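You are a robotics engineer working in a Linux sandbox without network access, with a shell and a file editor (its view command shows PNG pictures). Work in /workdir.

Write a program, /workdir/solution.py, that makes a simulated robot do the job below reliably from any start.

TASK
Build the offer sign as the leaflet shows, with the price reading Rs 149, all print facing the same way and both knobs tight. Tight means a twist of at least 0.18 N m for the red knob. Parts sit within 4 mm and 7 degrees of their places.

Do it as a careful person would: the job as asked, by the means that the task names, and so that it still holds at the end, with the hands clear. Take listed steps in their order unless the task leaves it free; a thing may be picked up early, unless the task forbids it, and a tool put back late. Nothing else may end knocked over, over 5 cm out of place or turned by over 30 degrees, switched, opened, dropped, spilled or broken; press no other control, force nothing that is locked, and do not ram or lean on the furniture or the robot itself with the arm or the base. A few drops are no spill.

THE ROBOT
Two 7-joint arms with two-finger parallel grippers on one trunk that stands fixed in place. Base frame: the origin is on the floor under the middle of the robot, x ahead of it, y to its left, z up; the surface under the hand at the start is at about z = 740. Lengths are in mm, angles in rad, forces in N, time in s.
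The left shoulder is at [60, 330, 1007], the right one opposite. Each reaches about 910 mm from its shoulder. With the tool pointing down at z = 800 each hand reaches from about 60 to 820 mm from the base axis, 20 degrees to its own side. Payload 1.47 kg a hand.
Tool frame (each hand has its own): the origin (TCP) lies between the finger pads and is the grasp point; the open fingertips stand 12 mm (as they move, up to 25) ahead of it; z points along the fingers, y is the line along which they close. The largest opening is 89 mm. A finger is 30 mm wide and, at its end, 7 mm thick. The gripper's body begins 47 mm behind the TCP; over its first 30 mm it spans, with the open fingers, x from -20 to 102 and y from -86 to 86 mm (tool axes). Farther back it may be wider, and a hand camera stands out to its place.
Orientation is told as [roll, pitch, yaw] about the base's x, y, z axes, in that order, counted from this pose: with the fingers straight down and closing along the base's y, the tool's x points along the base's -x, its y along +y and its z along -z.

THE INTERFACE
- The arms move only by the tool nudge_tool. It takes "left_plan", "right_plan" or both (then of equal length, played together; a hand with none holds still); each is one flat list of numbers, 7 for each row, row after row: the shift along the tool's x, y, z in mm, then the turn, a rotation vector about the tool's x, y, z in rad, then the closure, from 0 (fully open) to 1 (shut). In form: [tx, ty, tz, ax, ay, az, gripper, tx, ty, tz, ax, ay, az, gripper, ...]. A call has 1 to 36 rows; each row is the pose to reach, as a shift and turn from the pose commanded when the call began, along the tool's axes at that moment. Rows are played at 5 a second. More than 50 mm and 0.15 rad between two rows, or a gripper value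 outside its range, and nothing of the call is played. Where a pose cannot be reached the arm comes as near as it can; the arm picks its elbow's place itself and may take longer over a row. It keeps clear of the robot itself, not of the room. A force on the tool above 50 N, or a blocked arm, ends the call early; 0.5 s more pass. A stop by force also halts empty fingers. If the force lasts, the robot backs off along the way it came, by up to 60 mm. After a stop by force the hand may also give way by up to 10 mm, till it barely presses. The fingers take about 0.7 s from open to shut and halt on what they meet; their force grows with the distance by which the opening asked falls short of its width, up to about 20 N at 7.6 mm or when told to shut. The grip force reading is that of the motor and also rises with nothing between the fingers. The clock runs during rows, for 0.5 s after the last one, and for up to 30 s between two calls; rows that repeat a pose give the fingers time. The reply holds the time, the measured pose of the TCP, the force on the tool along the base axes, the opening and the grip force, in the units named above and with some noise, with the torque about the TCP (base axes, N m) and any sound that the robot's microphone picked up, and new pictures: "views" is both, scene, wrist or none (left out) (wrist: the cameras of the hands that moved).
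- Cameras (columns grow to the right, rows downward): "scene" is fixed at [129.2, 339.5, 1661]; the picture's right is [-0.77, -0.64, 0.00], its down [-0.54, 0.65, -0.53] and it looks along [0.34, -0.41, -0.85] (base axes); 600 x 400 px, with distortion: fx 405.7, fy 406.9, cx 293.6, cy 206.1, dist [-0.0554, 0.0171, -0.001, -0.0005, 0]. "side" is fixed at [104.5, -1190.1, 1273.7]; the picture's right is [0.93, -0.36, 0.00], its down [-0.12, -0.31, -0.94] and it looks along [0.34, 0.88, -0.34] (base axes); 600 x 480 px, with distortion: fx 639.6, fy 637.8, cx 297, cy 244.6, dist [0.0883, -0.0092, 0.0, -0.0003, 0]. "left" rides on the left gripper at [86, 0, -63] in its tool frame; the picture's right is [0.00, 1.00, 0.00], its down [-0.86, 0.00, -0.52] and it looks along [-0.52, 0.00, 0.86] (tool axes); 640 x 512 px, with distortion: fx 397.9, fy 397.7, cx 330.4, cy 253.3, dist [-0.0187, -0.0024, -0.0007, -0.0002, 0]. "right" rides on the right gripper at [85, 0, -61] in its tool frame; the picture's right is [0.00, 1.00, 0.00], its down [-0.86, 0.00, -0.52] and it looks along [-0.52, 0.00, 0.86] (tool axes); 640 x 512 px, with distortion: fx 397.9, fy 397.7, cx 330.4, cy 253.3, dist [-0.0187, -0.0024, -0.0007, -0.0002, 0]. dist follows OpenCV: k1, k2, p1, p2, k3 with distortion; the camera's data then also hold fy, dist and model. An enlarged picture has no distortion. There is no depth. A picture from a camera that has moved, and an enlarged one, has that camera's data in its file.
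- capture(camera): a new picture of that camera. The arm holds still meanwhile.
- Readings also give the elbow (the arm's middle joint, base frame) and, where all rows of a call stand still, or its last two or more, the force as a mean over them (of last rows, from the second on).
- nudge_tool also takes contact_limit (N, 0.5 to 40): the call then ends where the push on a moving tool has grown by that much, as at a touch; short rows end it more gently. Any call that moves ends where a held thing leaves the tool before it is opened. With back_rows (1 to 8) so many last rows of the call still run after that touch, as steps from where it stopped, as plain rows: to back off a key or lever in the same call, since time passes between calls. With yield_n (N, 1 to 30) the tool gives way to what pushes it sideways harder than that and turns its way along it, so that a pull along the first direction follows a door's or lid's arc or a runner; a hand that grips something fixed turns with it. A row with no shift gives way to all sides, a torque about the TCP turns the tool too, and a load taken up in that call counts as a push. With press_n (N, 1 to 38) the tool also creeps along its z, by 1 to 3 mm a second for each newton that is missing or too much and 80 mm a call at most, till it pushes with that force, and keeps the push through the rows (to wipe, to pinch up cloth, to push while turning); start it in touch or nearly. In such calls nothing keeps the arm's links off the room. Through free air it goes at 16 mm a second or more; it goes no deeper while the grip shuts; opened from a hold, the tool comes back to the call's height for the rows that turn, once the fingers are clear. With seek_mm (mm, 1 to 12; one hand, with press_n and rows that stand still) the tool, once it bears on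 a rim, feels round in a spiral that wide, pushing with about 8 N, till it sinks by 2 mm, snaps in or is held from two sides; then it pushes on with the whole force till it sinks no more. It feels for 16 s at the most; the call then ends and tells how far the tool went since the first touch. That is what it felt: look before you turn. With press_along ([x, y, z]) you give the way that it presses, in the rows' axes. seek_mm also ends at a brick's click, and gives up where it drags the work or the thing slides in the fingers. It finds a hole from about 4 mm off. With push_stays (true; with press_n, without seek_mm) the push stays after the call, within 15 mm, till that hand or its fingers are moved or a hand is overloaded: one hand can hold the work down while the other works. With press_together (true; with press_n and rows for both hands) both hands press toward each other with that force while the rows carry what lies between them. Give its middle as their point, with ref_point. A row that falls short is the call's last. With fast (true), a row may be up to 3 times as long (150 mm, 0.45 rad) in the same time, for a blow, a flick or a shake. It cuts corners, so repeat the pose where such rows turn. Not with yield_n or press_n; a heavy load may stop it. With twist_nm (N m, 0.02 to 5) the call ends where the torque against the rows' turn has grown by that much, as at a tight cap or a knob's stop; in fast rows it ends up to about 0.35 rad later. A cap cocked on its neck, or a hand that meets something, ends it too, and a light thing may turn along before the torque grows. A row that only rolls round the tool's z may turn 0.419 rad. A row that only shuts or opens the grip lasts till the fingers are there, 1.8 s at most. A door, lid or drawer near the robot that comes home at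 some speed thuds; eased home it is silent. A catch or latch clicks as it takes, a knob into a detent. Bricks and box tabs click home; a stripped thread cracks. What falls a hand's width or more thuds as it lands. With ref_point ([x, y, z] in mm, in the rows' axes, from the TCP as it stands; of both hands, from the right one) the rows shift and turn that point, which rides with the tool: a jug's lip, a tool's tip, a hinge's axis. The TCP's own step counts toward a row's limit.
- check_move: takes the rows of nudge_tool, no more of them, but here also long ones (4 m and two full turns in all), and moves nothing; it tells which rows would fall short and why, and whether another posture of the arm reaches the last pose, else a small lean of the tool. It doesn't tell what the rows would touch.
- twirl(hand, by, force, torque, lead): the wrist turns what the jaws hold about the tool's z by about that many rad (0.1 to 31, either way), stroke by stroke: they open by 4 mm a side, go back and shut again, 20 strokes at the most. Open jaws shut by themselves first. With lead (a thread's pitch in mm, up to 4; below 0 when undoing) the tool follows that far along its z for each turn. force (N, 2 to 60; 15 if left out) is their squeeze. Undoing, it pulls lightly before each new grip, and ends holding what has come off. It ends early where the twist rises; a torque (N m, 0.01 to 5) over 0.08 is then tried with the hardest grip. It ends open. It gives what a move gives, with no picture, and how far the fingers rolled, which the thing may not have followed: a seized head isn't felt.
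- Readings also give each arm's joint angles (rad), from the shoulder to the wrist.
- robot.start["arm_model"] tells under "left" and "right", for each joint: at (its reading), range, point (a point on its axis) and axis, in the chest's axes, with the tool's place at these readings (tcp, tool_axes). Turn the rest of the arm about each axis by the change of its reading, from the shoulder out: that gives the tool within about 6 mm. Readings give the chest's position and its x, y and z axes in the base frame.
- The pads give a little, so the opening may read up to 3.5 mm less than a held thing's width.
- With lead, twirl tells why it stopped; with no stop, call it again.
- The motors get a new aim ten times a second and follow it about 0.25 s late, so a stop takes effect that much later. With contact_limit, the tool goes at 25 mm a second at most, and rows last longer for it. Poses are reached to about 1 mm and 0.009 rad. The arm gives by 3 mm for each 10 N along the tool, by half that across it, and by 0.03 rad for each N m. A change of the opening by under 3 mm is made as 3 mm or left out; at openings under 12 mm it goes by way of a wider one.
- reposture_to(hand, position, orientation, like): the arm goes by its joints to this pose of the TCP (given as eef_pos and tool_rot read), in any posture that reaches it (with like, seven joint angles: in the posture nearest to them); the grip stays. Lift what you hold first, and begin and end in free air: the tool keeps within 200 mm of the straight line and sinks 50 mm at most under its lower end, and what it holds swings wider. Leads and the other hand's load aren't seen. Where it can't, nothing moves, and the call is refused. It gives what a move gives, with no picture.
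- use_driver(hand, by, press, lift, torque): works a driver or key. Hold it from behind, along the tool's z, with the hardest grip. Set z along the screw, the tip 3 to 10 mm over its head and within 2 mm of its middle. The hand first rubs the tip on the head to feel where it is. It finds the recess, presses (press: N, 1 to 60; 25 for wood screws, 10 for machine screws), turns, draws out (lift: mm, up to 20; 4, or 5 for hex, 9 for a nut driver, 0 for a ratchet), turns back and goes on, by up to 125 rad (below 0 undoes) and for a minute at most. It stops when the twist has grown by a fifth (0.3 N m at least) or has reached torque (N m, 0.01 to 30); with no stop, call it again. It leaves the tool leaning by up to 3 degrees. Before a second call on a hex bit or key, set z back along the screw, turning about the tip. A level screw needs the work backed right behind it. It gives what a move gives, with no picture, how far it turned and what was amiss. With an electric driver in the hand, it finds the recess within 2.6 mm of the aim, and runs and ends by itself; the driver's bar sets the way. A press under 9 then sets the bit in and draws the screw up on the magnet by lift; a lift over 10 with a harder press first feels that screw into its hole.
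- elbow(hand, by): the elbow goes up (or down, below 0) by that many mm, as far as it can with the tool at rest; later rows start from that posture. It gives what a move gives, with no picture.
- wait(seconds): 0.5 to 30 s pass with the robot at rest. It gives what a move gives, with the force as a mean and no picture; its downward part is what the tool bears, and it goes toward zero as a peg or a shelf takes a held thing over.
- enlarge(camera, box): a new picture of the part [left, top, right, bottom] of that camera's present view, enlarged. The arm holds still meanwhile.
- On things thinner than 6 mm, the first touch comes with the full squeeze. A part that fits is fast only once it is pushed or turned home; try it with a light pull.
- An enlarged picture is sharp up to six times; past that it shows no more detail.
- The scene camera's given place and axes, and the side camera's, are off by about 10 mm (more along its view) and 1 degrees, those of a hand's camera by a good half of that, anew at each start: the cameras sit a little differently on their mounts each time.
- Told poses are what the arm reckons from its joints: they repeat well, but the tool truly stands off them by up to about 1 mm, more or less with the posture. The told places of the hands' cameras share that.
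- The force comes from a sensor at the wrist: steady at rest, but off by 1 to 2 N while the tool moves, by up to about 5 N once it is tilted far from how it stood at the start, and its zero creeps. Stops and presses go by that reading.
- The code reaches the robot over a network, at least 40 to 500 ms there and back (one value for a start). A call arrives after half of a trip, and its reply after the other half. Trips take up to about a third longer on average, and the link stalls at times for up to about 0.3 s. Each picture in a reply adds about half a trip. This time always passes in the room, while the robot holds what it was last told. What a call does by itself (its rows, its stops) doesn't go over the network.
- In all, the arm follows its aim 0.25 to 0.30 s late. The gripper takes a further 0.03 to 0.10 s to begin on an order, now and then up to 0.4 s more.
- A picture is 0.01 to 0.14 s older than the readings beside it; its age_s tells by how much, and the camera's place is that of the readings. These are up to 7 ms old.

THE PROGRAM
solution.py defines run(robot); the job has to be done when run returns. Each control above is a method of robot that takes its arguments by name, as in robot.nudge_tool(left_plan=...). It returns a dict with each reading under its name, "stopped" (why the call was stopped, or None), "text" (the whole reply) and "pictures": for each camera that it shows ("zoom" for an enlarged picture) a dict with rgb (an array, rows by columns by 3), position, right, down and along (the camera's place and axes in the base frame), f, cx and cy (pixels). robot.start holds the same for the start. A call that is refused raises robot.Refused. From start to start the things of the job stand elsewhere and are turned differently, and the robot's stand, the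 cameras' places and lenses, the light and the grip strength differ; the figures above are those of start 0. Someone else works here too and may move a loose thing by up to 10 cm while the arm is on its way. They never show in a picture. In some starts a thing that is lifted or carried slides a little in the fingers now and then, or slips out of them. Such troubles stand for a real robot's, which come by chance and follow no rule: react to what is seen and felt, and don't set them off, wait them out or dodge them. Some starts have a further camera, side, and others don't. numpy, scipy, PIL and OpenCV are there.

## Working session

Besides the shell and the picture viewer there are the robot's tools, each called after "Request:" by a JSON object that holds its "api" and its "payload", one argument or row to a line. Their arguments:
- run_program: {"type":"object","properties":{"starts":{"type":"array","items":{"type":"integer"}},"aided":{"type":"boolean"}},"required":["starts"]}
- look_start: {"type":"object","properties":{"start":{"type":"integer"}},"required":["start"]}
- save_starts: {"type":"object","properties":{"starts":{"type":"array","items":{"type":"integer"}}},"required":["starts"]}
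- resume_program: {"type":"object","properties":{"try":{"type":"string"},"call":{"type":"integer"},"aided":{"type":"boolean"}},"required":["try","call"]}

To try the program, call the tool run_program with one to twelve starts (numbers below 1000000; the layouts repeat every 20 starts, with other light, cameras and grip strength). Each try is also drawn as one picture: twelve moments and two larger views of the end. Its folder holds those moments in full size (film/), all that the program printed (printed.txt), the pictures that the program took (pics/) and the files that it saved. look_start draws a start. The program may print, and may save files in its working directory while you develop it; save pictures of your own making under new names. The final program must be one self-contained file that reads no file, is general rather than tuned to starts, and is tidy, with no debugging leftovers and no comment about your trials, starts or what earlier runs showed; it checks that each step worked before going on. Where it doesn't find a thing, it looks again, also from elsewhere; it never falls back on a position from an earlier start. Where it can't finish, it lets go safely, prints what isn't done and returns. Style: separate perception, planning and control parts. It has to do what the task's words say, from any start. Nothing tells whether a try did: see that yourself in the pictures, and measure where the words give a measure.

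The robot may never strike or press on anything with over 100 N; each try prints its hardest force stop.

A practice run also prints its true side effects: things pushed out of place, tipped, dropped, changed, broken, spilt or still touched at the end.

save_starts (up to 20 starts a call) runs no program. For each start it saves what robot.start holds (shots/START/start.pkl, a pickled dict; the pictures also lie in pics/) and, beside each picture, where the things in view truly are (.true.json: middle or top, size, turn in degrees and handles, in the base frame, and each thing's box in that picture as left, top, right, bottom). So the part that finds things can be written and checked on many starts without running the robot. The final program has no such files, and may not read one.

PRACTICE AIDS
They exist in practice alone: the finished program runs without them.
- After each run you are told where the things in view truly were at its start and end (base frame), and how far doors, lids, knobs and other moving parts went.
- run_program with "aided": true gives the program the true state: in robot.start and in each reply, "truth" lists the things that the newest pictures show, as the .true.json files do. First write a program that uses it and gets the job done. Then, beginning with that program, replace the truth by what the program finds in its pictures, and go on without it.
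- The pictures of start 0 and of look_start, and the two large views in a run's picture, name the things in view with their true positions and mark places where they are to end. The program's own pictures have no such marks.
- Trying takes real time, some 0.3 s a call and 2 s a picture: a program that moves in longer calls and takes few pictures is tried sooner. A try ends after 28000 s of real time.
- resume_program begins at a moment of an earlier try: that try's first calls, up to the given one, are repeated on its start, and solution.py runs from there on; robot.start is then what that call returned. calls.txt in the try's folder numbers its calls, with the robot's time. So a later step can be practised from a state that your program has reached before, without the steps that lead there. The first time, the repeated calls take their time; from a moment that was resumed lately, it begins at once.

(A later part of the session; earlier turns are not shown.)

Request:
{"api": "run_program", "payload": {
  "starts": [104,110,119,121,123,125,126,131,135,136,137,120]
}}

```text
start 104: the program ran to its end; ended at 1273 s after 698 calls; force stops 0; side effects: none; picture: runs/042_start104/film.png
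truly, at the start (base frame, mm): sign foot middle [610.0, -8.0, 757.0], turned 174.0 degrees; sign post middle [508.0, 265.0, 824.0], turned -91.0 degrees; sign post middle [578.0, 264.0, 824.0], turned -91.0 degrees; red price rail middle [543.0, 396.0, 763.0], turned 176.0 degrees; rupee price block middle [517.0, -221.0, 781.0], turned -86.0 degrees; one price block middle [587.0, -142.0, 781.0], turned -86.0 degrees; four price block middle [596.0, -286.0, 781.0], turned -86.0 degrees; nine price block middle [512.0, -147.0, 781.0], turned -86.0 degrees; black top rail middle [553.0, 469.0, 753.0], turned -5.0 degrees; offer poster middle [664.0, -209.0, 781.0], turned -86.0 degrees; red knob middle [458.0, -182.0, 754.0], turned 94.0 degrees; red knob middle [463.0, -262.0, 754.0], turned 94.0 degrees; seven price block middle [522.0, -293.0, 781.0], turned -86.0 degrees; five price block middle [592.0, -214.0, 781.0], turned -86.0 degrees; sign frame tray middle [579.0, 338.0, 754.0], turned -91.0 degrees; price block tray middle [557.0, -216.0, 752.0], turned -86.0 degrees
truly, at the end (base frame, mm): sign foot middle [539.0, 3.0, 757.0], turned 175.0 degrees; sign post middle [439.0, 12.0, 830.0], turned -99.0 degrees; sign post middle [638.0, -6.0, 830.0], turned 171.0 degrees; red price rail middle [539.0, 3.0, 815.0], turned 175.0 degrees; rupee price block middle [597.0, -3.0, 846.0], turned 176.0 degrees; one price block middle [557.0, 1.0, 846.0], turned 176.0 degrees; four price block middle [519.0, 5.0, 846.0], turned 176.0 degrees; nine price block middle [477.0, 9.0, 846.0], turned 177.0 degrees; black top rail middle [538.0, 3.0, 900.0], turned -5.0 degrees; offer poster middle [537.0, 3.0, 932.0], turned 175.0 degrees; red knob middle [638.0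, -6.0, 905.0], turned 61.0 degrees; red knob middle [439.0, 12.0, 905.0], turned 79.0 degrees; seven price block middle [521.0, -293.0, 781.0], turned -86.0 degrees; sign frame tray middle [579.0, 339.0, 754.0], turned -91.0 degrees
The sign is built.
sim 1273s cpu 58s calls 698

start 110: the program ran to its end; ended at 971 s after 544 calls; force stops 0; side effects: none; picture: runs/042_start110/film.png
truly, at the start (base frame, mm): sign foot middle [509.0, -53.0, 757.0], turned 33.0 degrees; sign post middle [386.0, 163.0, 824.0], turned -90.0 degrees; sign post middle [456.0, 162.0, 824.0], turned -90.0 degrees; red price rail middle [443.0, 344.0, 761.0], turned -3.0 degrees; rupee price block middle [443.0, -311.0, 781.0], turned -91.0 degrees; one price block middle [520.0, -238.0, 781.0], turned -91.0 degrees; four price block middle [552.0, -473.0, 750.0], turned -163.0 degrees; nine price block middle [445.0, -236.0, 781.0], turned -91.0 degrees; black top rail middle [427.0, 258.0, 768.0], turned 179.0 degrees; offer poster middle [590.0, -311.0, 781.0], turned -91.0 degrees; red knob middle [387.0, -267.0, 754.0], turned 89.0 degrees; red knob middle [385.0, -347.0, 754.0], turned 89.0 degrees; seven price block middle [442.0, -383.0, 781.0], turned -91.0 degrees; five price block middle [518.0, -310.0, 781.0], turned -91.0 degrees; price block tray middle [483.0, -309.0, 752.0], turned -91.0 degrees; sign frame tray middle [457.0, 237.0, 754.0], turned -90.0 degrees
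truly, at the end (base frame, mm): sign foot middle [509.0, -53.0, 757.0], turned 33.0 degrees; sign post middle [593.0, 2.0, 830.0], turned -147.0 degrees; sign post middle [425.0, -107.0, 830.0], turned -61.0 degrees; red price rail middle [509.0, -53.0, 815.0], turned 33.0 degrees; rupee price block middle [460.0, -85.0, 846.0], turned 35.0 degrees; one price block middle [494.0, -63.0, 846.0], turned 35.0 degrees; four price block middle [526.0, -42.0, 846.0], turned 35.0 degrees; nine price block middle [562.0, -19.0, 846.0], turned 35.0 degrees; black top rail middle [510.0, -53.0, 900.0], turned -147.0 degrees; offer poster middle [590.0, -311.0, 781.0], turned -91.0 degrees; red knob middle [414.0, -227.0, 754.0], turned 90.0 degrees; red knob middle [425.0, -107.0, 905.0], turned 98.0 degrees; seven price block middle [442.0, -383.0, 781.0], turned -91.0 degrees; five price block middle [518.0, -310.0, 781.0], turned -91.0 degrees; price block tray middle [483.0, -309.0, 752.0], turned -91.0 degrees; sign frame tray middle [456.0, 237.0, 754.0], turned -90.0 degrees
615s pick !! the fingers didn't close on the knob
927s pick !! there is no clear way for the right hand
932s pick !! there is no clear way for the right hand
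937s pick !! there is no clear way for the right hand
941s pick !! there is no clear way for the right hand
946s pick !! there is no clear way for the right hand
950s pick !! there is no clear way for the right hand
954s pick !! there is no clear way for the right hand
958s pick !! there is no clear way for the right hand
962s pick !! there is no clear way for the right hand
966s pick !! there is no clear way for the right hand
Stopped, as there is no clear way for the right hand. Not done: fit the knob, tighten the knob, fit the poster, check the sign.
sim 971s cpu 53s calls 544

start 119: the program ran to its end; ended at 1383 s after 696 calls; force stops 0; side effects: none; picture: runs/042_start119/film.png
truly, at the start (base frame, mm): sign foot middle [611.0, 22.0, 757.0], turned 8.0 degrees; sign post middle [474.0, 273.0, 824.0], turned -93.0 degrees; sign post middle [543.0, 269.0, 824.0], turned -93.0 degrees; red price rail middle [552.0, 409.0, 763.0], turned -3.0 degrees; rupee price block middle [505.0, -226.0, 781.0], turned -93.0 degrees; one price block middle [584.0, -155.0, 781.0], turned -93.0 degrees; four price block middle [605.0, -313.0, 780.0], turned 159.0 degrees; nine price block middle [509.0, -151.0, 781.0], turned -93.0 degrees; black top rail middle [548.0, 339.0, 768.0], turned -3.0 degrees; offer poster middle [652.0, -230.0, 781.0], turned -93.0 degrees; red knob middle [450.0, -180.0, 754.0], turned 87.0 degrees; red knob middle [446.0, -260.0, 754.0], turned 87.0 degrees; five price block middle [580.0, -227.0, 781.0], turned -93.0 degrees; seven price block middle [501.0, -298.0, 781.0], turned -93.0 degrees; price block tray middle [545.0, -225.0, 752.0], turned -93.0 degrees; sign frame tray middle [548.0, 344.0,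 754.0], turned -93.0 degrees
truly, at the end (base frame, mm): sign foot middle [527.0, 25.0, 757.0], turned 5.0 degrees; sign post middle [427.0, 16.0, 830.0], turned -89.0 degrees; sign post middle [627.0, 33.0, 830.0], turned 91.0 degrees; red price rail middle [527.0, 25.0, 815.0], turned 5.0 degrees; rupee price block middle [468.0, 20.0, 846.0], turned 8.0 degrees; one price block middle [509.0, 24.0, 846.0], turned 6.0 degrees; four price block middle [547.0, 27.0, 846.0], turned 7.0 degrees; nine price block middle [589.0, 30.0, 846.0], turned 7.0 degrees; black top rail middle [526.0, 25.0, 900.0], turned 5.0 degrees; offer poster middle [527.0, 25.0, 932.0], turned 5.0 degrees; red knob middle [627.0, 33.0, 905.0], turned 53.0 degrees; red knob middle [427.0, 16.0, 905.0], turned 65.0 degrees; seven price block middle [499.0, -298.0, 781.0], turned -92.0 degrees; sign frame tray middle [548.0, 344.0, 754.0], turned -93.0 degrees
The sign is built.
sim 1382s cpu 58s calls 696

start 121: the program ran to its end; ended at 1384 s after 721 calls; force stops 0; side effects: none; picture: runs/042_start121/film.png
truly, at the start (base frame, mm): sign foot middle [686.0, -22.0, 757.0], turned -130.0 degrees; sign post middle [567.0, 193.0, 824.0], turned -91.0 degrees; sign post middle [637.0, 193.0, 824.0], turned -91.0 degrees; red price rail middle [659.0, 341.0, 763.0], turned 13.0 degrees; rupee price block middle [628.0, -305.0, 781.0], turned -91.0 degrees; one price block middle [704.0, -231.0, 781.0], turned -91.0 degrees; four price block middle [702.0, -375.0, 781.0], turned -91.0 degrees; nine price block middle [629.0, -230.0, 781.0], turned -91.0 degrees; black top rail middle [637.0, 263.0, 768.0], turned -1.0 degrees; offer poster middle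 [775.0, -304.0, 781.0], turned -91.0 degrees; red knob middle [572.0, -261.0, 754.0], turned 89.0 degrees; red knob middle [570.0, -341.0, 754.0], turned 89.0 degrees; seven price block middle [627.0, -377.0, 781.0], turned -91.0 degrees; five price block middle [703.0, -303.0, 781.0], turned -91.0 degrees; price block tray middle [668.0, -303.0, 752.0], turned -91.0 degrees; sign frame tray middle [637.0, 268.0, 754.0], turned -91.0 degrees
truly, at the end (base frame, mm): sign foot middle [552.0, -7.0, 757.0], turned -90.0 degrees; sign post middle [553.0, -107.0, 830.0], turned 176.0 degrees; sign post middle [552.0, 93.0, 830.0], turned 177.0 degrees; red price rail middle [553.0, -7.0, 815.0], turned -90.0 degrees; rupee price block middle [552.0, 52.0, 846.0], turned -87.0 degrees; one price block middle [552.0, 12.0, 846.0], turned -88.0 degrees; four price block middle [553.0, -26.0, 846.0], turned -87.0 degrees; nine price block middle [553.0, -69.0, 846.0], turned -88.0 degrees; black top rail middle [553.0, -6.0, 900.0], turned -90.0 degrees; offer poster middle [553.0, -7.0, 932.0], turned -90.0 degrees; red knob middle [553.0, -107.0, 905.0], turned 148.0 degrees; red knob middle [552.0, 93.0, 905.0], turned -25.0 degrees; seven price block middle [595.0, -376.0, 781.0], turned -91.0 degrees
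The sign is built.
sim 1384s cpu 64s calls 721

start 123: the program ran to its end; ended at 1418 s after 679 calls; force stops 0; side effects: none; picture: runs/042_start123/film.png
truly, at the start (base frame, mm): sign foot middle [552.0, -61.0, 757.0], turned -13.0 degrees; sign post middle [414.0, 249.0, 824.0], turned -110.0 degrees; sign post middle [480.0, 225.0, 824.0], turned -110.0 degrees; red price rail middle [528.0, 356.0, 763.0], turned -20.0 degrees; rupee price block middle [475.0, -268.0, 781.0], turned -90.0 degrees; one price block middle [550.0, -193.0, 781.0], turned -90.0 degrees; four price block middle [550.0, -337.0, 781.0], turned -90.0 degrees; nine price block middle [475.0, -193.0, 781.0], turned -90.0 degrees; black top rail middle [482.0, 273.0, 768.0], turned 164.0 degrees; offer poster middle [622.0, -265.0, 781.0], turned -90.0 degrees; red knob middle [418.0, -225.0, 754.0], turned 90.0 degrees; red knob middle [418.0, -305.0, 754.0], turned 90.0 degrees; seven price block middle [475.0, -340.0, 781.0], turned -90.0 degrees; sign frame tray middle [506.0, 295.0, 754.0], turned -110.0 degrees; five price block middle [550.0, -265.0, 781.0], turned -90.0 degrees; price block tray middle [515.0, -265.0, 752.0], turned -90.0 degrees
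truly, at the end (base frame, mm): sign foot middle [502.0, -44.0, 757.0], turned -13.0 degrees; sign post middle [404.0, -21.0, 830.0], turned 164.0 degrees; sign post middle [599.0, -65.0, 830.0], turned 73.0 degrees; red price rail middle [502.0, -43.0, 815.0], turned -13.0 degrees; rupee price block middle [443.0, -30.0, 846.0], turned -10.0 degrees; one price block middle [484.0, -39.0, 846.0], turned -11.0 degrees; four price block middle [521.0, -48.0, 846.0], turned -10.0 degrees; nine price block middle [562.0, -57.0, 846.0], turned -10.0 degrees; black top rail middle [501.0, -43.0, 900.0], turned 168.0 degrees; offer poster middle [503.0, -43.0, 932.0], turned -12.0 degrees; red knob middle [599.0, -65.0, 905.0], turned 46.0 degrees; red knob middle [404.0, -21.0, 905.0], turned 50.0 degrees; seven price block middle [474.0, -340.0, 781.0], turned -90.0 degrees; sign frame tray middle [506.0, 295.0, 754.0], turned -110.0 degrees; five price block middle [549.0, -265.0, 781.0], turned -90.0 degrees; price block tray middle [514.0, -265.0, 752.0], turned -90.0 degrees
251s insert !! the left arm stopped: stopped in row 9 (left hand): the held thing left the tool; the commanded pose is now the measured one
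The sign is built.
sim 1418s cpu 55s calls 679

start 125: the program ran to its end; ended at 1305 s after 724 calls; force stops 0; side effects: none; picture: runs/042_start125/film.png
truly, at the start (base frame, mm): sign foot middle [416.0, -34.0, 757.0], turned 86.0 degrees; sign post middle [363.0, 196.0, 824.0], turned -103.0 degrees; sign post middle [431.0, 181.0, 824.0], turned -103.0 degrees; red price rail middle [508.0, 295.0, 763.0], turned 168.0 degrees; rupee price block middle [451.0, -309.0, 781.0], turned -96.0 degrees; one price block middle [534.0, -243.0, 781.0], turned -96.0 degrees; four price block middle [495.0, -484.0, 750.0], turned 158.0 degrees; nine price block middle [459.0, -235.0, 781.0], turned -96.0 degrees; black top rail middle [447.0, 249.0, 768.0], turned -13.0 degrees; offer poster middle [599.0, -323.0, 781.0], turned -96.0 degrees; red knob middle [399.0, -260.0, 754.0], turned 84.0 degrees; red knob middle [390.0, -339.0, 754.0], turned 84.0 degrees; seven price block middle [443.0, -381.0, 781.0], turned -96.0 degrees; five price block middle [526.0, -315.0, 781.0], turned -96.0 degrees; price block tray middle [491.0, -311.0, 752.0], turned -96.0 degrees; sign frame tray middle [448.0, 254.0, 754.0], turned -103.0 degrees
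truly, at the end (base frame, mm): sign foot middle [416.0, -34.0, 757.0], turned 86.0 degrees; sign post middle [423.0, 66.0, 830.0], turned -98.0 degrees; sign post middle [408.0, -134.0, 830.0], turned -97.0 degrees; red price rail middle [415.0, -34.0, 815.0], turned 86.0 degrees; rupee price block middle [412.0, -94.0, 846.0], turned 88.0 degrees; one price block middle [414.0, -53.0, 846.0], turned 88.0 degrees; four price block middle [417.0, -14.0, 846.0], turned 88.0 degrees; nine price block middle [420.0, 28.0, 846.0], turned 89.0 degrees; black top rail middle [415.0, -34.0, 900.0], turned -94.0 degrees; offer poster middle [414.0, -33.0, 932.0], turned 86.0 degrees; red knob middle [422.0, 66.0, 905.0], turned 146.0 degrees; red knob middle [408.0, -134.0, 905.0], turned 139.0 degrees; seven price block middle [443.0, -381.0, 781.0], turned -96.0 degrees; five price block middle [526.0, -315.0, 781.0], turned -96.0 degrees; price block tray middle [493.0, -311.0, 752.0], turned -97.0 degrees; sign frame tray middle [448.0, 254.0, 754.0], turned -103.0 degrees
576s pick !! the left arm stopped: stopped in row 3 (left hand): the held thing left the tool; the commanded pose is now the measured one
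The sign is built.
sim 1304s cpu 61s calls 723

start 126: the program ran to its end; ended at 1509 s after 762 calls; force stops 0; side effects: none; picture: runs/042_start126/film.png
truly, at the start (base frame, mm): sign foot middle [674.0, -15.0, 757.0], turned 175.0 degrees; sign post middle [605.0, 220.0, 824.0], turned -92.0 degrees; sign post middle [675.0, 217.0, 824.0], turned -92.0 degrees; red price rail middle [660.0, 383.0, 762.0], turned -171.0 degrees; rupee price block middle [614.0, -256.0, 781.0], turned -96.0 degrees; one price block middle [696.0, -188.0, 781.0], turned -96.0 degrees; four price block middle [746.0, -425.0, 750.0], turned 141.0 degrees; nine price block middle [622.0, -181.0, 781.0], turned -96.0 degrees; black top rail middle [523.0, 189.0, 758.0], turned 104.0 degrees; offer poster middle [761.0, -267.0, 781.0], turned -96.0 degrees; red knob middle [562.0, -207.0, 754.0], turned 84.0 degrees; red knob middle [554.0, -287.0, 754.0], turned 84.0 degrees; seven price block middle [607.0, -327.0, 781.0], turned -96.0 degrees; five price block middle [689.0, -260.0, 781.0], turned -96.0 degrees; price block tray middle [654.0, -257.0, 752.0], turned -96.0 degrees
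truly, at the end (base frame, mm): sign foot middle [607.0, -13.0, 757.0], turned 180.0 degrees; sign post middle [506.0, -13.0, 830.0], turned -94.0 degrees; sign post middle [707.0, -13.0, 830.0], turned -93.0 degrees; red price rail middle [607.0, -13.0, 815.0], turned 180.0 degrees; rupee price block middle [666.0, -13.0, 846.0], turned -178.0 degrees; one price block middle [625.0, -13.0, 846.0], turned -178.0 degrees; four price block middle [588.0, -13.0, 846.0], turned -178.0 degrees; nine price block middle [545.0, -13.0, 846.0], turned -178.0 degrees; black top rail middle [607.0, -13.0, 900.0], turned -180.0 degrees; offer poster middle [606.0, -13.0, 932.0], turned -180.0 degrees; red knob middle [506.0, -13.0, 905.0], turned 61.0 degrees; red knob middle [707.0, -13.0, 905.0], turned 62.0 degrees; seven price block middle [607.0, -328.0, 781.0], turned -95.0 degrees
truly, parts that move: brown sampler box right back ear turns from 90 (shut) to 0 (open) degrees: 0 at the start, 0 to 0 on the way, 0 at the end; brown sampler box right front ear turns from 90 (shut) to 0 (open) degrees: -0 at the start, -0 to -0 on the way, -0 at the end; brown sampler box right side turns from 90 (shut) to 0 (open) degrees: -0 at the start, -0 to -0 on the way, -0 at the end; brown sampler box right lid wing turns from 90 (shut) to 0 (open) degrees: 0 at the start, 0 to 0 on the way, 0 at the end
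The sign is built.
sim 1509s cpu 60s calls 762

start 131: the program ran to its end; ended at 1237 s after 699 calls; force stops 0; side effects: none; picture: runs/042_start131/film.png
truly, at the start (base frame, mm): sign foot middle [532.0, 82.0, 757.0], turned -16.0 degrees; sign post middle [426.0, 347.0, 824.0], turned -106.0 degrees; sign post middle [493.0, 328.0, 824.0], turned -106.0 degrees; red price rail middle [583.0, 475.0, 763.0], turned -178.0 degrees; rupee price block middle [491.0, -157.0, 781.0], turned -97.0 degrees; one price block middle [575.0, -92.0, 781.0], turned -97.0 degrees; four price block middle [557.0, -235.0, 781.0], turned -97.0 degrees; nine price block middle [501.0, -82.0, 781.0], turned -97.0 degrees; black top rail middle [512.0, 395.0, 768.0], turned -16.0 degrees; offer poster middle [638.0, -172.0, 781.0], turned -97.0 degrees; red knob middle [440.0, -107.0, 754.0], turned 83.0 degrees; red knob middle [430.0, -186.0, 754.0], turned 83.0 degrees; seven price block middle [482.0, -228.0, 781.0], turned -97.0 degrees; five price block middle [566.0, -163.0, 781.0], turned -97.0 degrees; price block tray middle [531.0, -159.0, 752.0], turned -97.0 degrees; sign frame tray middle [513.0, 400.0, 754.0], turned -106.0 degrees
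truly, at the end (base frame, mm): sign foot middle [514.0, 79.0, 757.0], turned -22.0 degrees; sign post middle [421.0, 117.0, 830.0], turned -115.0 degrees; sign post middle [607.0, 42.0, 830.0], turned -116.0 degrees; red price rail middle [514.0, 79.0, 815.0], turned -22.0 degrees; rupee price block middle [459.0, 100.0, 846.0], turned -22.0 degrees; one price block middle [496.0, 85.0, 846.0], turned -21.0 degrees; four price block middle [531.0, 71.0, 846.0], turned -20.0 degrees; nine price block middle [571.0, 55.0, 846.0], turned -20.0 degrees; black top rail middle [513.0, 80.0, 900.0], turned -22.0 degrees; offer poster middle [513.0, 81.0, 932.0], turned -22.0 degrees; red knob middle [607.0, 42.0, 905.0], turned 48.0 degrees; red knob middle [421.0, 117.0, 905.0], turned 29.0 degrees; sign frame tray middle [513.0, 400.0, 754.0], turned -106.0 degrees; seven price block middle [481.0, -228.0, 781.0], turned -97.0 degrees
The sign is built.
sim 1237s cpu 56s calls 699

start 135: the program ran to its end; ended at 1838 s after 976 calls; force stops 0; side effects: none; picture: runs/042_start135/film.png
truly, at the start (base frame, mm): sign foot middle [589.0, 67.0, 757.0], turned 3.0 degrees; sign post middle [553.0, 300.0, 824.0], turned -101.0 degrees; sign post middle [621.0, 287.0, 824.0], turned -101.0 degrees; red price rail middle [648.0, 425.0, 763.0], turned -11.0 degrees; rupee price block middle [593.0, -227.0, 781.0], turned -99.0 degrees; one price block middle [680.0, -165.0, 781.0], turned -99.0 degrees; four price block middle [696.0, -314.0, 766.0], turned -99.0 degrees; nine price block middle [606.0, -153.0, 781.0], turned -99.0 degrees; black top rail middle [635.0, 356.0, 768.0], turned -11.0 degrees; offer poster middle [741.0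, -248.0, 781.0], turned -99.0 degrees; red knob middle [544.0, -175.0, 754.0], turned 81.0 degrees; red knob middle [531.0, -254.0, 754.0], turned 81.0 degrees; sign frame tray middle [635.0, 361.0, 754.0], turned -101.0 degrees
truly, at the end (base frame, mm): sign foot middle [545.0, 31.0, 757.0], turned -47.0 degrees; sign post middle [477.0, 105.0, 830.0], turned -140.0 degrees; sign post middle [613.0, -42.0, 830.0], turned 39.0 degrees; red price rail middle [545.0, 32.0, 815.0], turned -47.0 degrees; rupee price block middle [504.0, 75.0, 846.0], turned -45.0 degrees; one price block middle [532.0, 45.0, 846.0], turned -45.0 degrees; four price block middle [558.0, 17.0, 846.0], turned -45.0 degrees; nine price block middle [587.0, -14.0, 846.0], turned -45.0 degrees; black top rail middle [545.0, 31.0, 900.0], turned -47.0 degrees; offer poster middle [544.0, 32.0, 932.0], turned -47.0 degrees; red knob middle [613.0, -42.0, 905.0], turned 7.0 degrees; red knob middle [477.0, 105.0, 905.0], turned -163.0 degrees; seven price block middle [583.0, -298.0, 781.0], turned -99.0 degrees
509s pick !! the block has moved
585s pick !! the block has moved
653s pick !! the block has moved
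718s pick !! the block has moved
786s pick !! the block has moved
The sign is built.
sim 1838s cpu 97s calls 976

start 136: the program ran to its end; ended at 1357 s after 792 calls; force stops 0; side effects: none; picture: runs/042_start136/film.png
truly, at the start (base frame, mm): sign foot middle [618.0, -9.0, 757.0], turned -31.0 degrees; sign post middle [562.0, 225.0, 824.0], turned -95.0 degrees; sign post middle [632.0, 219.0, 824.0], turned -95.0 degrees; red price rail middle [678.0, 375.0, 763.0], turned 166.0 degrees; rupee price block middle [574.0, -261.0, 781.0], turned -93.0 degrees; one price block middle [652.0, -189.0, 781.0], turned -93.0 degrees; four price block middle [666.0, -413.0, 750.0], turned -3.0 degrees; nine price block middle [577.0, -186.0, 781.0], turned -93.0 degrees; black top rail middle [638.0, 289.0, 768.0], turned -5.0 degrees; offer poster middle [721.0, -265.0, 781.0], turned -93.0 degrees; red knob middle [519.0, -215.0, 754.0], turned 87.0 degrees; red knob middle [515.0, -295.0, 754.0], turned 87.0 degrees; seven price block middle [570.0, -333.0, 781.0], turned -93.0 degrees; five price block middle [649.0, -261.0, 781.0], turned -93.0 degrees; price block tray middle [614.0, -260.0, 752.0], turned -93.0 degrees; sign frame tray middle [638.0, 294.0, 754.0], turned -95.0 degrees
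truly, at the end (base frame, mm): sign foot middle [534.0, -11.0, 757.0], turned -63.0 degrees; sign post middle [579.0, -100.0, 830.0], turned -157.0 degrees; sign post middle [489.0, 79.0, 830.0], turned -156.0 degrees; red price rail middle [534.0, -11.0, 815.0], turned -63.0 degrees; rupee price block middle [507.0, 42.0, 846.0], turned -61.0 degrees; one price block middle [525.0, 6.0, 846.0], turned -62.0 degrees; four price block middle [543.0, -29.0, 846.0], turned -62.0 degrees; nine price block middle [562.0, -66.0, 846.0], turned -61.0 degrees; black top rail middle [533.0, -10.0, 900.0], turned -63.0 degrees; offer poster middle [533.0, -9.0, 932.0], turned -63.0 degrees; red knob middle [579.0, -100.0, 905.0], turned 2.0 degrees; red knob middle [489.0, 79.0, 905.0], turned 5.0 degrees; seven price block middle [569.0, -333.0, 781.0], turned -93.0 degrees
The sign is built.
sim 1357s cpu 57s calls 792

start 137: the program ran to its end; ended at 1364 s after 736 calls; force stops 0; side effects: none; picture: runs/042_start137/film.png
truly, at the start (base frame, mm): sign foot middle [559.0, 75.0, 757.0], turned 171.0 degrees; sign post middle [494.0, 304.0, 824.0], turned -113.0 degrees; sign post middle [558.0, 277.0, 824.0], turned -113.0 degrees; red price rail middle [613.0, 406.0, 763.0], turned -23.0 degrees; rupee price block middle [510.0, -202.0, 781.0], turned -92.0 degrees; one price block middle [588.0, -130.0, 781.0], turned -92.0 degrees; four price block middle [653.0, -367.0, 750.0], turned 25.0 degrees; nine price block middle [513.0, -127.0, 781.0], turned -92.0 degrees; black top rail middle [579.0, 352.0, 768.0], turned 162.0 degrees; offer poster middle [657.0, -205.0, 781.0], turned -92.0 degrees; red knob middle [455.0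, -157.0, 754.0], turned 88.0 degrees; red knob middle [452.0, -237.0, 754.0], turned 88.0 degrees; seven price block middle [507.0, -274.0, 781.0], turned -92.0 degrees; five price block middle [585.0, -202.0, 781.0], turned -92.0 degrees; price block tray middle [550.0, -201.0, 752.0], turned -92.0 degrees; sign frame tray middle [587.0, 346.0, 754.0], turned -113.0 degrees
truly, at the end (base frame, mm): sign foot middle [533.0, 55.0, 757.0], turned 154.0 degrees; sign post middle [443.0, 99.0, 830.0], turned -30.0 degrees; sign post middle [623.0, 12.0, 830.0], turned -29.0 degrees; red price rail middle [533.0, 55.0, 815.0], turned 154.0 degrees; rupee price block middle [587.0, 29.0, 846.0], turned 156.0 degrees; one price block middle [550.0, 47.0, 846.0], turned 156.0 degrees; four price block middle [515.0, 64.0, 846.0], turned 156.0 degrees; nine price block middle [477.0, 82.0, 846.0], turned 156.0 degrees; black top rail middle [533.0, 55.0, 900.0], turned 155.0 degrees; offer poster middle [532.0, 56.0, 932.0], turned 155.0 degrees; red knob middle [623.0, 12.0, 905.0], turned 37.0 degrees; red knob middle [443.0, 99.0, 905.0], turned -157.0 degrees; seven price block middle [506.0, -274.0, 781.0], turned -92.0 degrees; sign frame tray middle [587.0, 346.0, 754.0], turned -113.0 degrees
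239s install !! the left arm stopped: stopped in row 3 (left hand): the held thing left the tool; the commanded pose is now the measured one
437s pick !! the block has moved
The sign is built.
sim 1364s cpu 62s calls 736

start 120: the program ran to its end; ended at 1226 s after 668 calls; force stops 0; side effects: none; picture: runs/042_start120/film.png
truly, at the start (base frame, mm): sign foot middle [439.0, -47.0, 757.0], turned -147.0 degrees; sign post middle [369.0, 179.0, 824.0], turned -88.0 degrees; sign post middle [439.0, 182.0, 824.0], turned -88.0 degrees; red price rail middle [536.0, 315.0, 761.0], turned -170.0 degrees; rupee price block middle [426.0, -318.0, 781.0], turned -89.0 degrees; one price block middle [499.0, -242.0, 781.0], turned -89.0 degrees; four price block middle [502.0, -386.0, 781.0], turned -89.0 degrees; nine price block middle [424.0, -243.0, 781.0], turned -89.0 degrees; black top rail middle [436.0, 252.0, 768.0], turned 2.0 degrees; offer poster middle [573.0, -313.0, 781.0], turned -89.0 degrees; red knob middle [368.0, -276.0, 754.0], turned 91.0 degrees; red knob middle [369.0, -356.0, 754.0], turned 91.0 degrees; five price block middle [501.0, -314.0, 781.0], turned -89.0 degrees; seven price block middle [427.0, -390.0, 781.0], turned -89.0 degrees; price block tray middle [466.0, -314.0, 752.0], turned -89.0 degrees; sign frame tray middle [435.0, 257.0, 754.0], turned -88.0 degrees
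truly, at the end (base frame, mm): sign foot middle [439.0, -47.0, 757.0], turned -147.0 degrees; sign post middle [523.0, 8.0, 830.0], turned -150.0 degrees; sign post middle [355.0, -101.0, 830.0], turned -151.0 degrees; red price rail middle [439.0, -47.0, 815.0], turned -147.0 degrees; rupee price block middle [489.0, -14.0, 846.0], turned -145.0 degrees; one price block middle [454.0, -36.0, 846.0], turned -145.0 degrees; four price block middle [423.0, -57.0, 846.0], turned -145.0 degrees; nine price block middle [387.0, -80.0, 846.0], turned -145.0 degrees; black top rail middle [438.0, -47.0, 900.0], turned -147.0 degrees; offer poster middle [438.0, -46.0, 932.0], turned -147.0 degrees; red knob middle [523.0, 8.0, 905.0], turned 80.0 degrees; red knob middle [355.0, -101.0, 905.0], turned 92.0 degrees; seven price block middle [425.0, -390.0, 781.0], turned -89.0 degrees; five price block middle [499.0, -314.0, 781.0], turned -89.0 degrees; price block tray middle [464.0, -314.0, 752.0], turned -89.0 degrees; sign frame tray middle [436.0, 256.0, 754.0], turned -88.0 degrees
The sign is built.
sim 1226s cpu 51s calls 668
```

```bash
cd /workdir; ls; wc -l src/*.py; ls runs | tail -14; cat dev/tr.sh
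```

```text
build.py
dev
pics
runs
shots
solution.py
src
start0
   203 src/a_geom.py
   173 src/b_parts.py
   383 src/c_vision.py
   402 src/d_find.py
   414 src/e_plan.py
   152 src/f_control.py
   581 src/g_job.py
  2308 total
041_start118
041_start119
042_start104
042_start110
042_start119
042_start120
042_start121
042_start123
042_start125
042_start126
042_start131
042_start135
042_start136
042_start137
#!/bin/bash
# tr.sh run from to [exclude-regex] [width]: trace lines between two sim times
awk -v a=$2 -v b=$3 '$1>=a && $1<=b' /workdir/runs/$1/trace.txt | grep -v "${4:-NOTHING}" | cut -c1-${5:-170}
```

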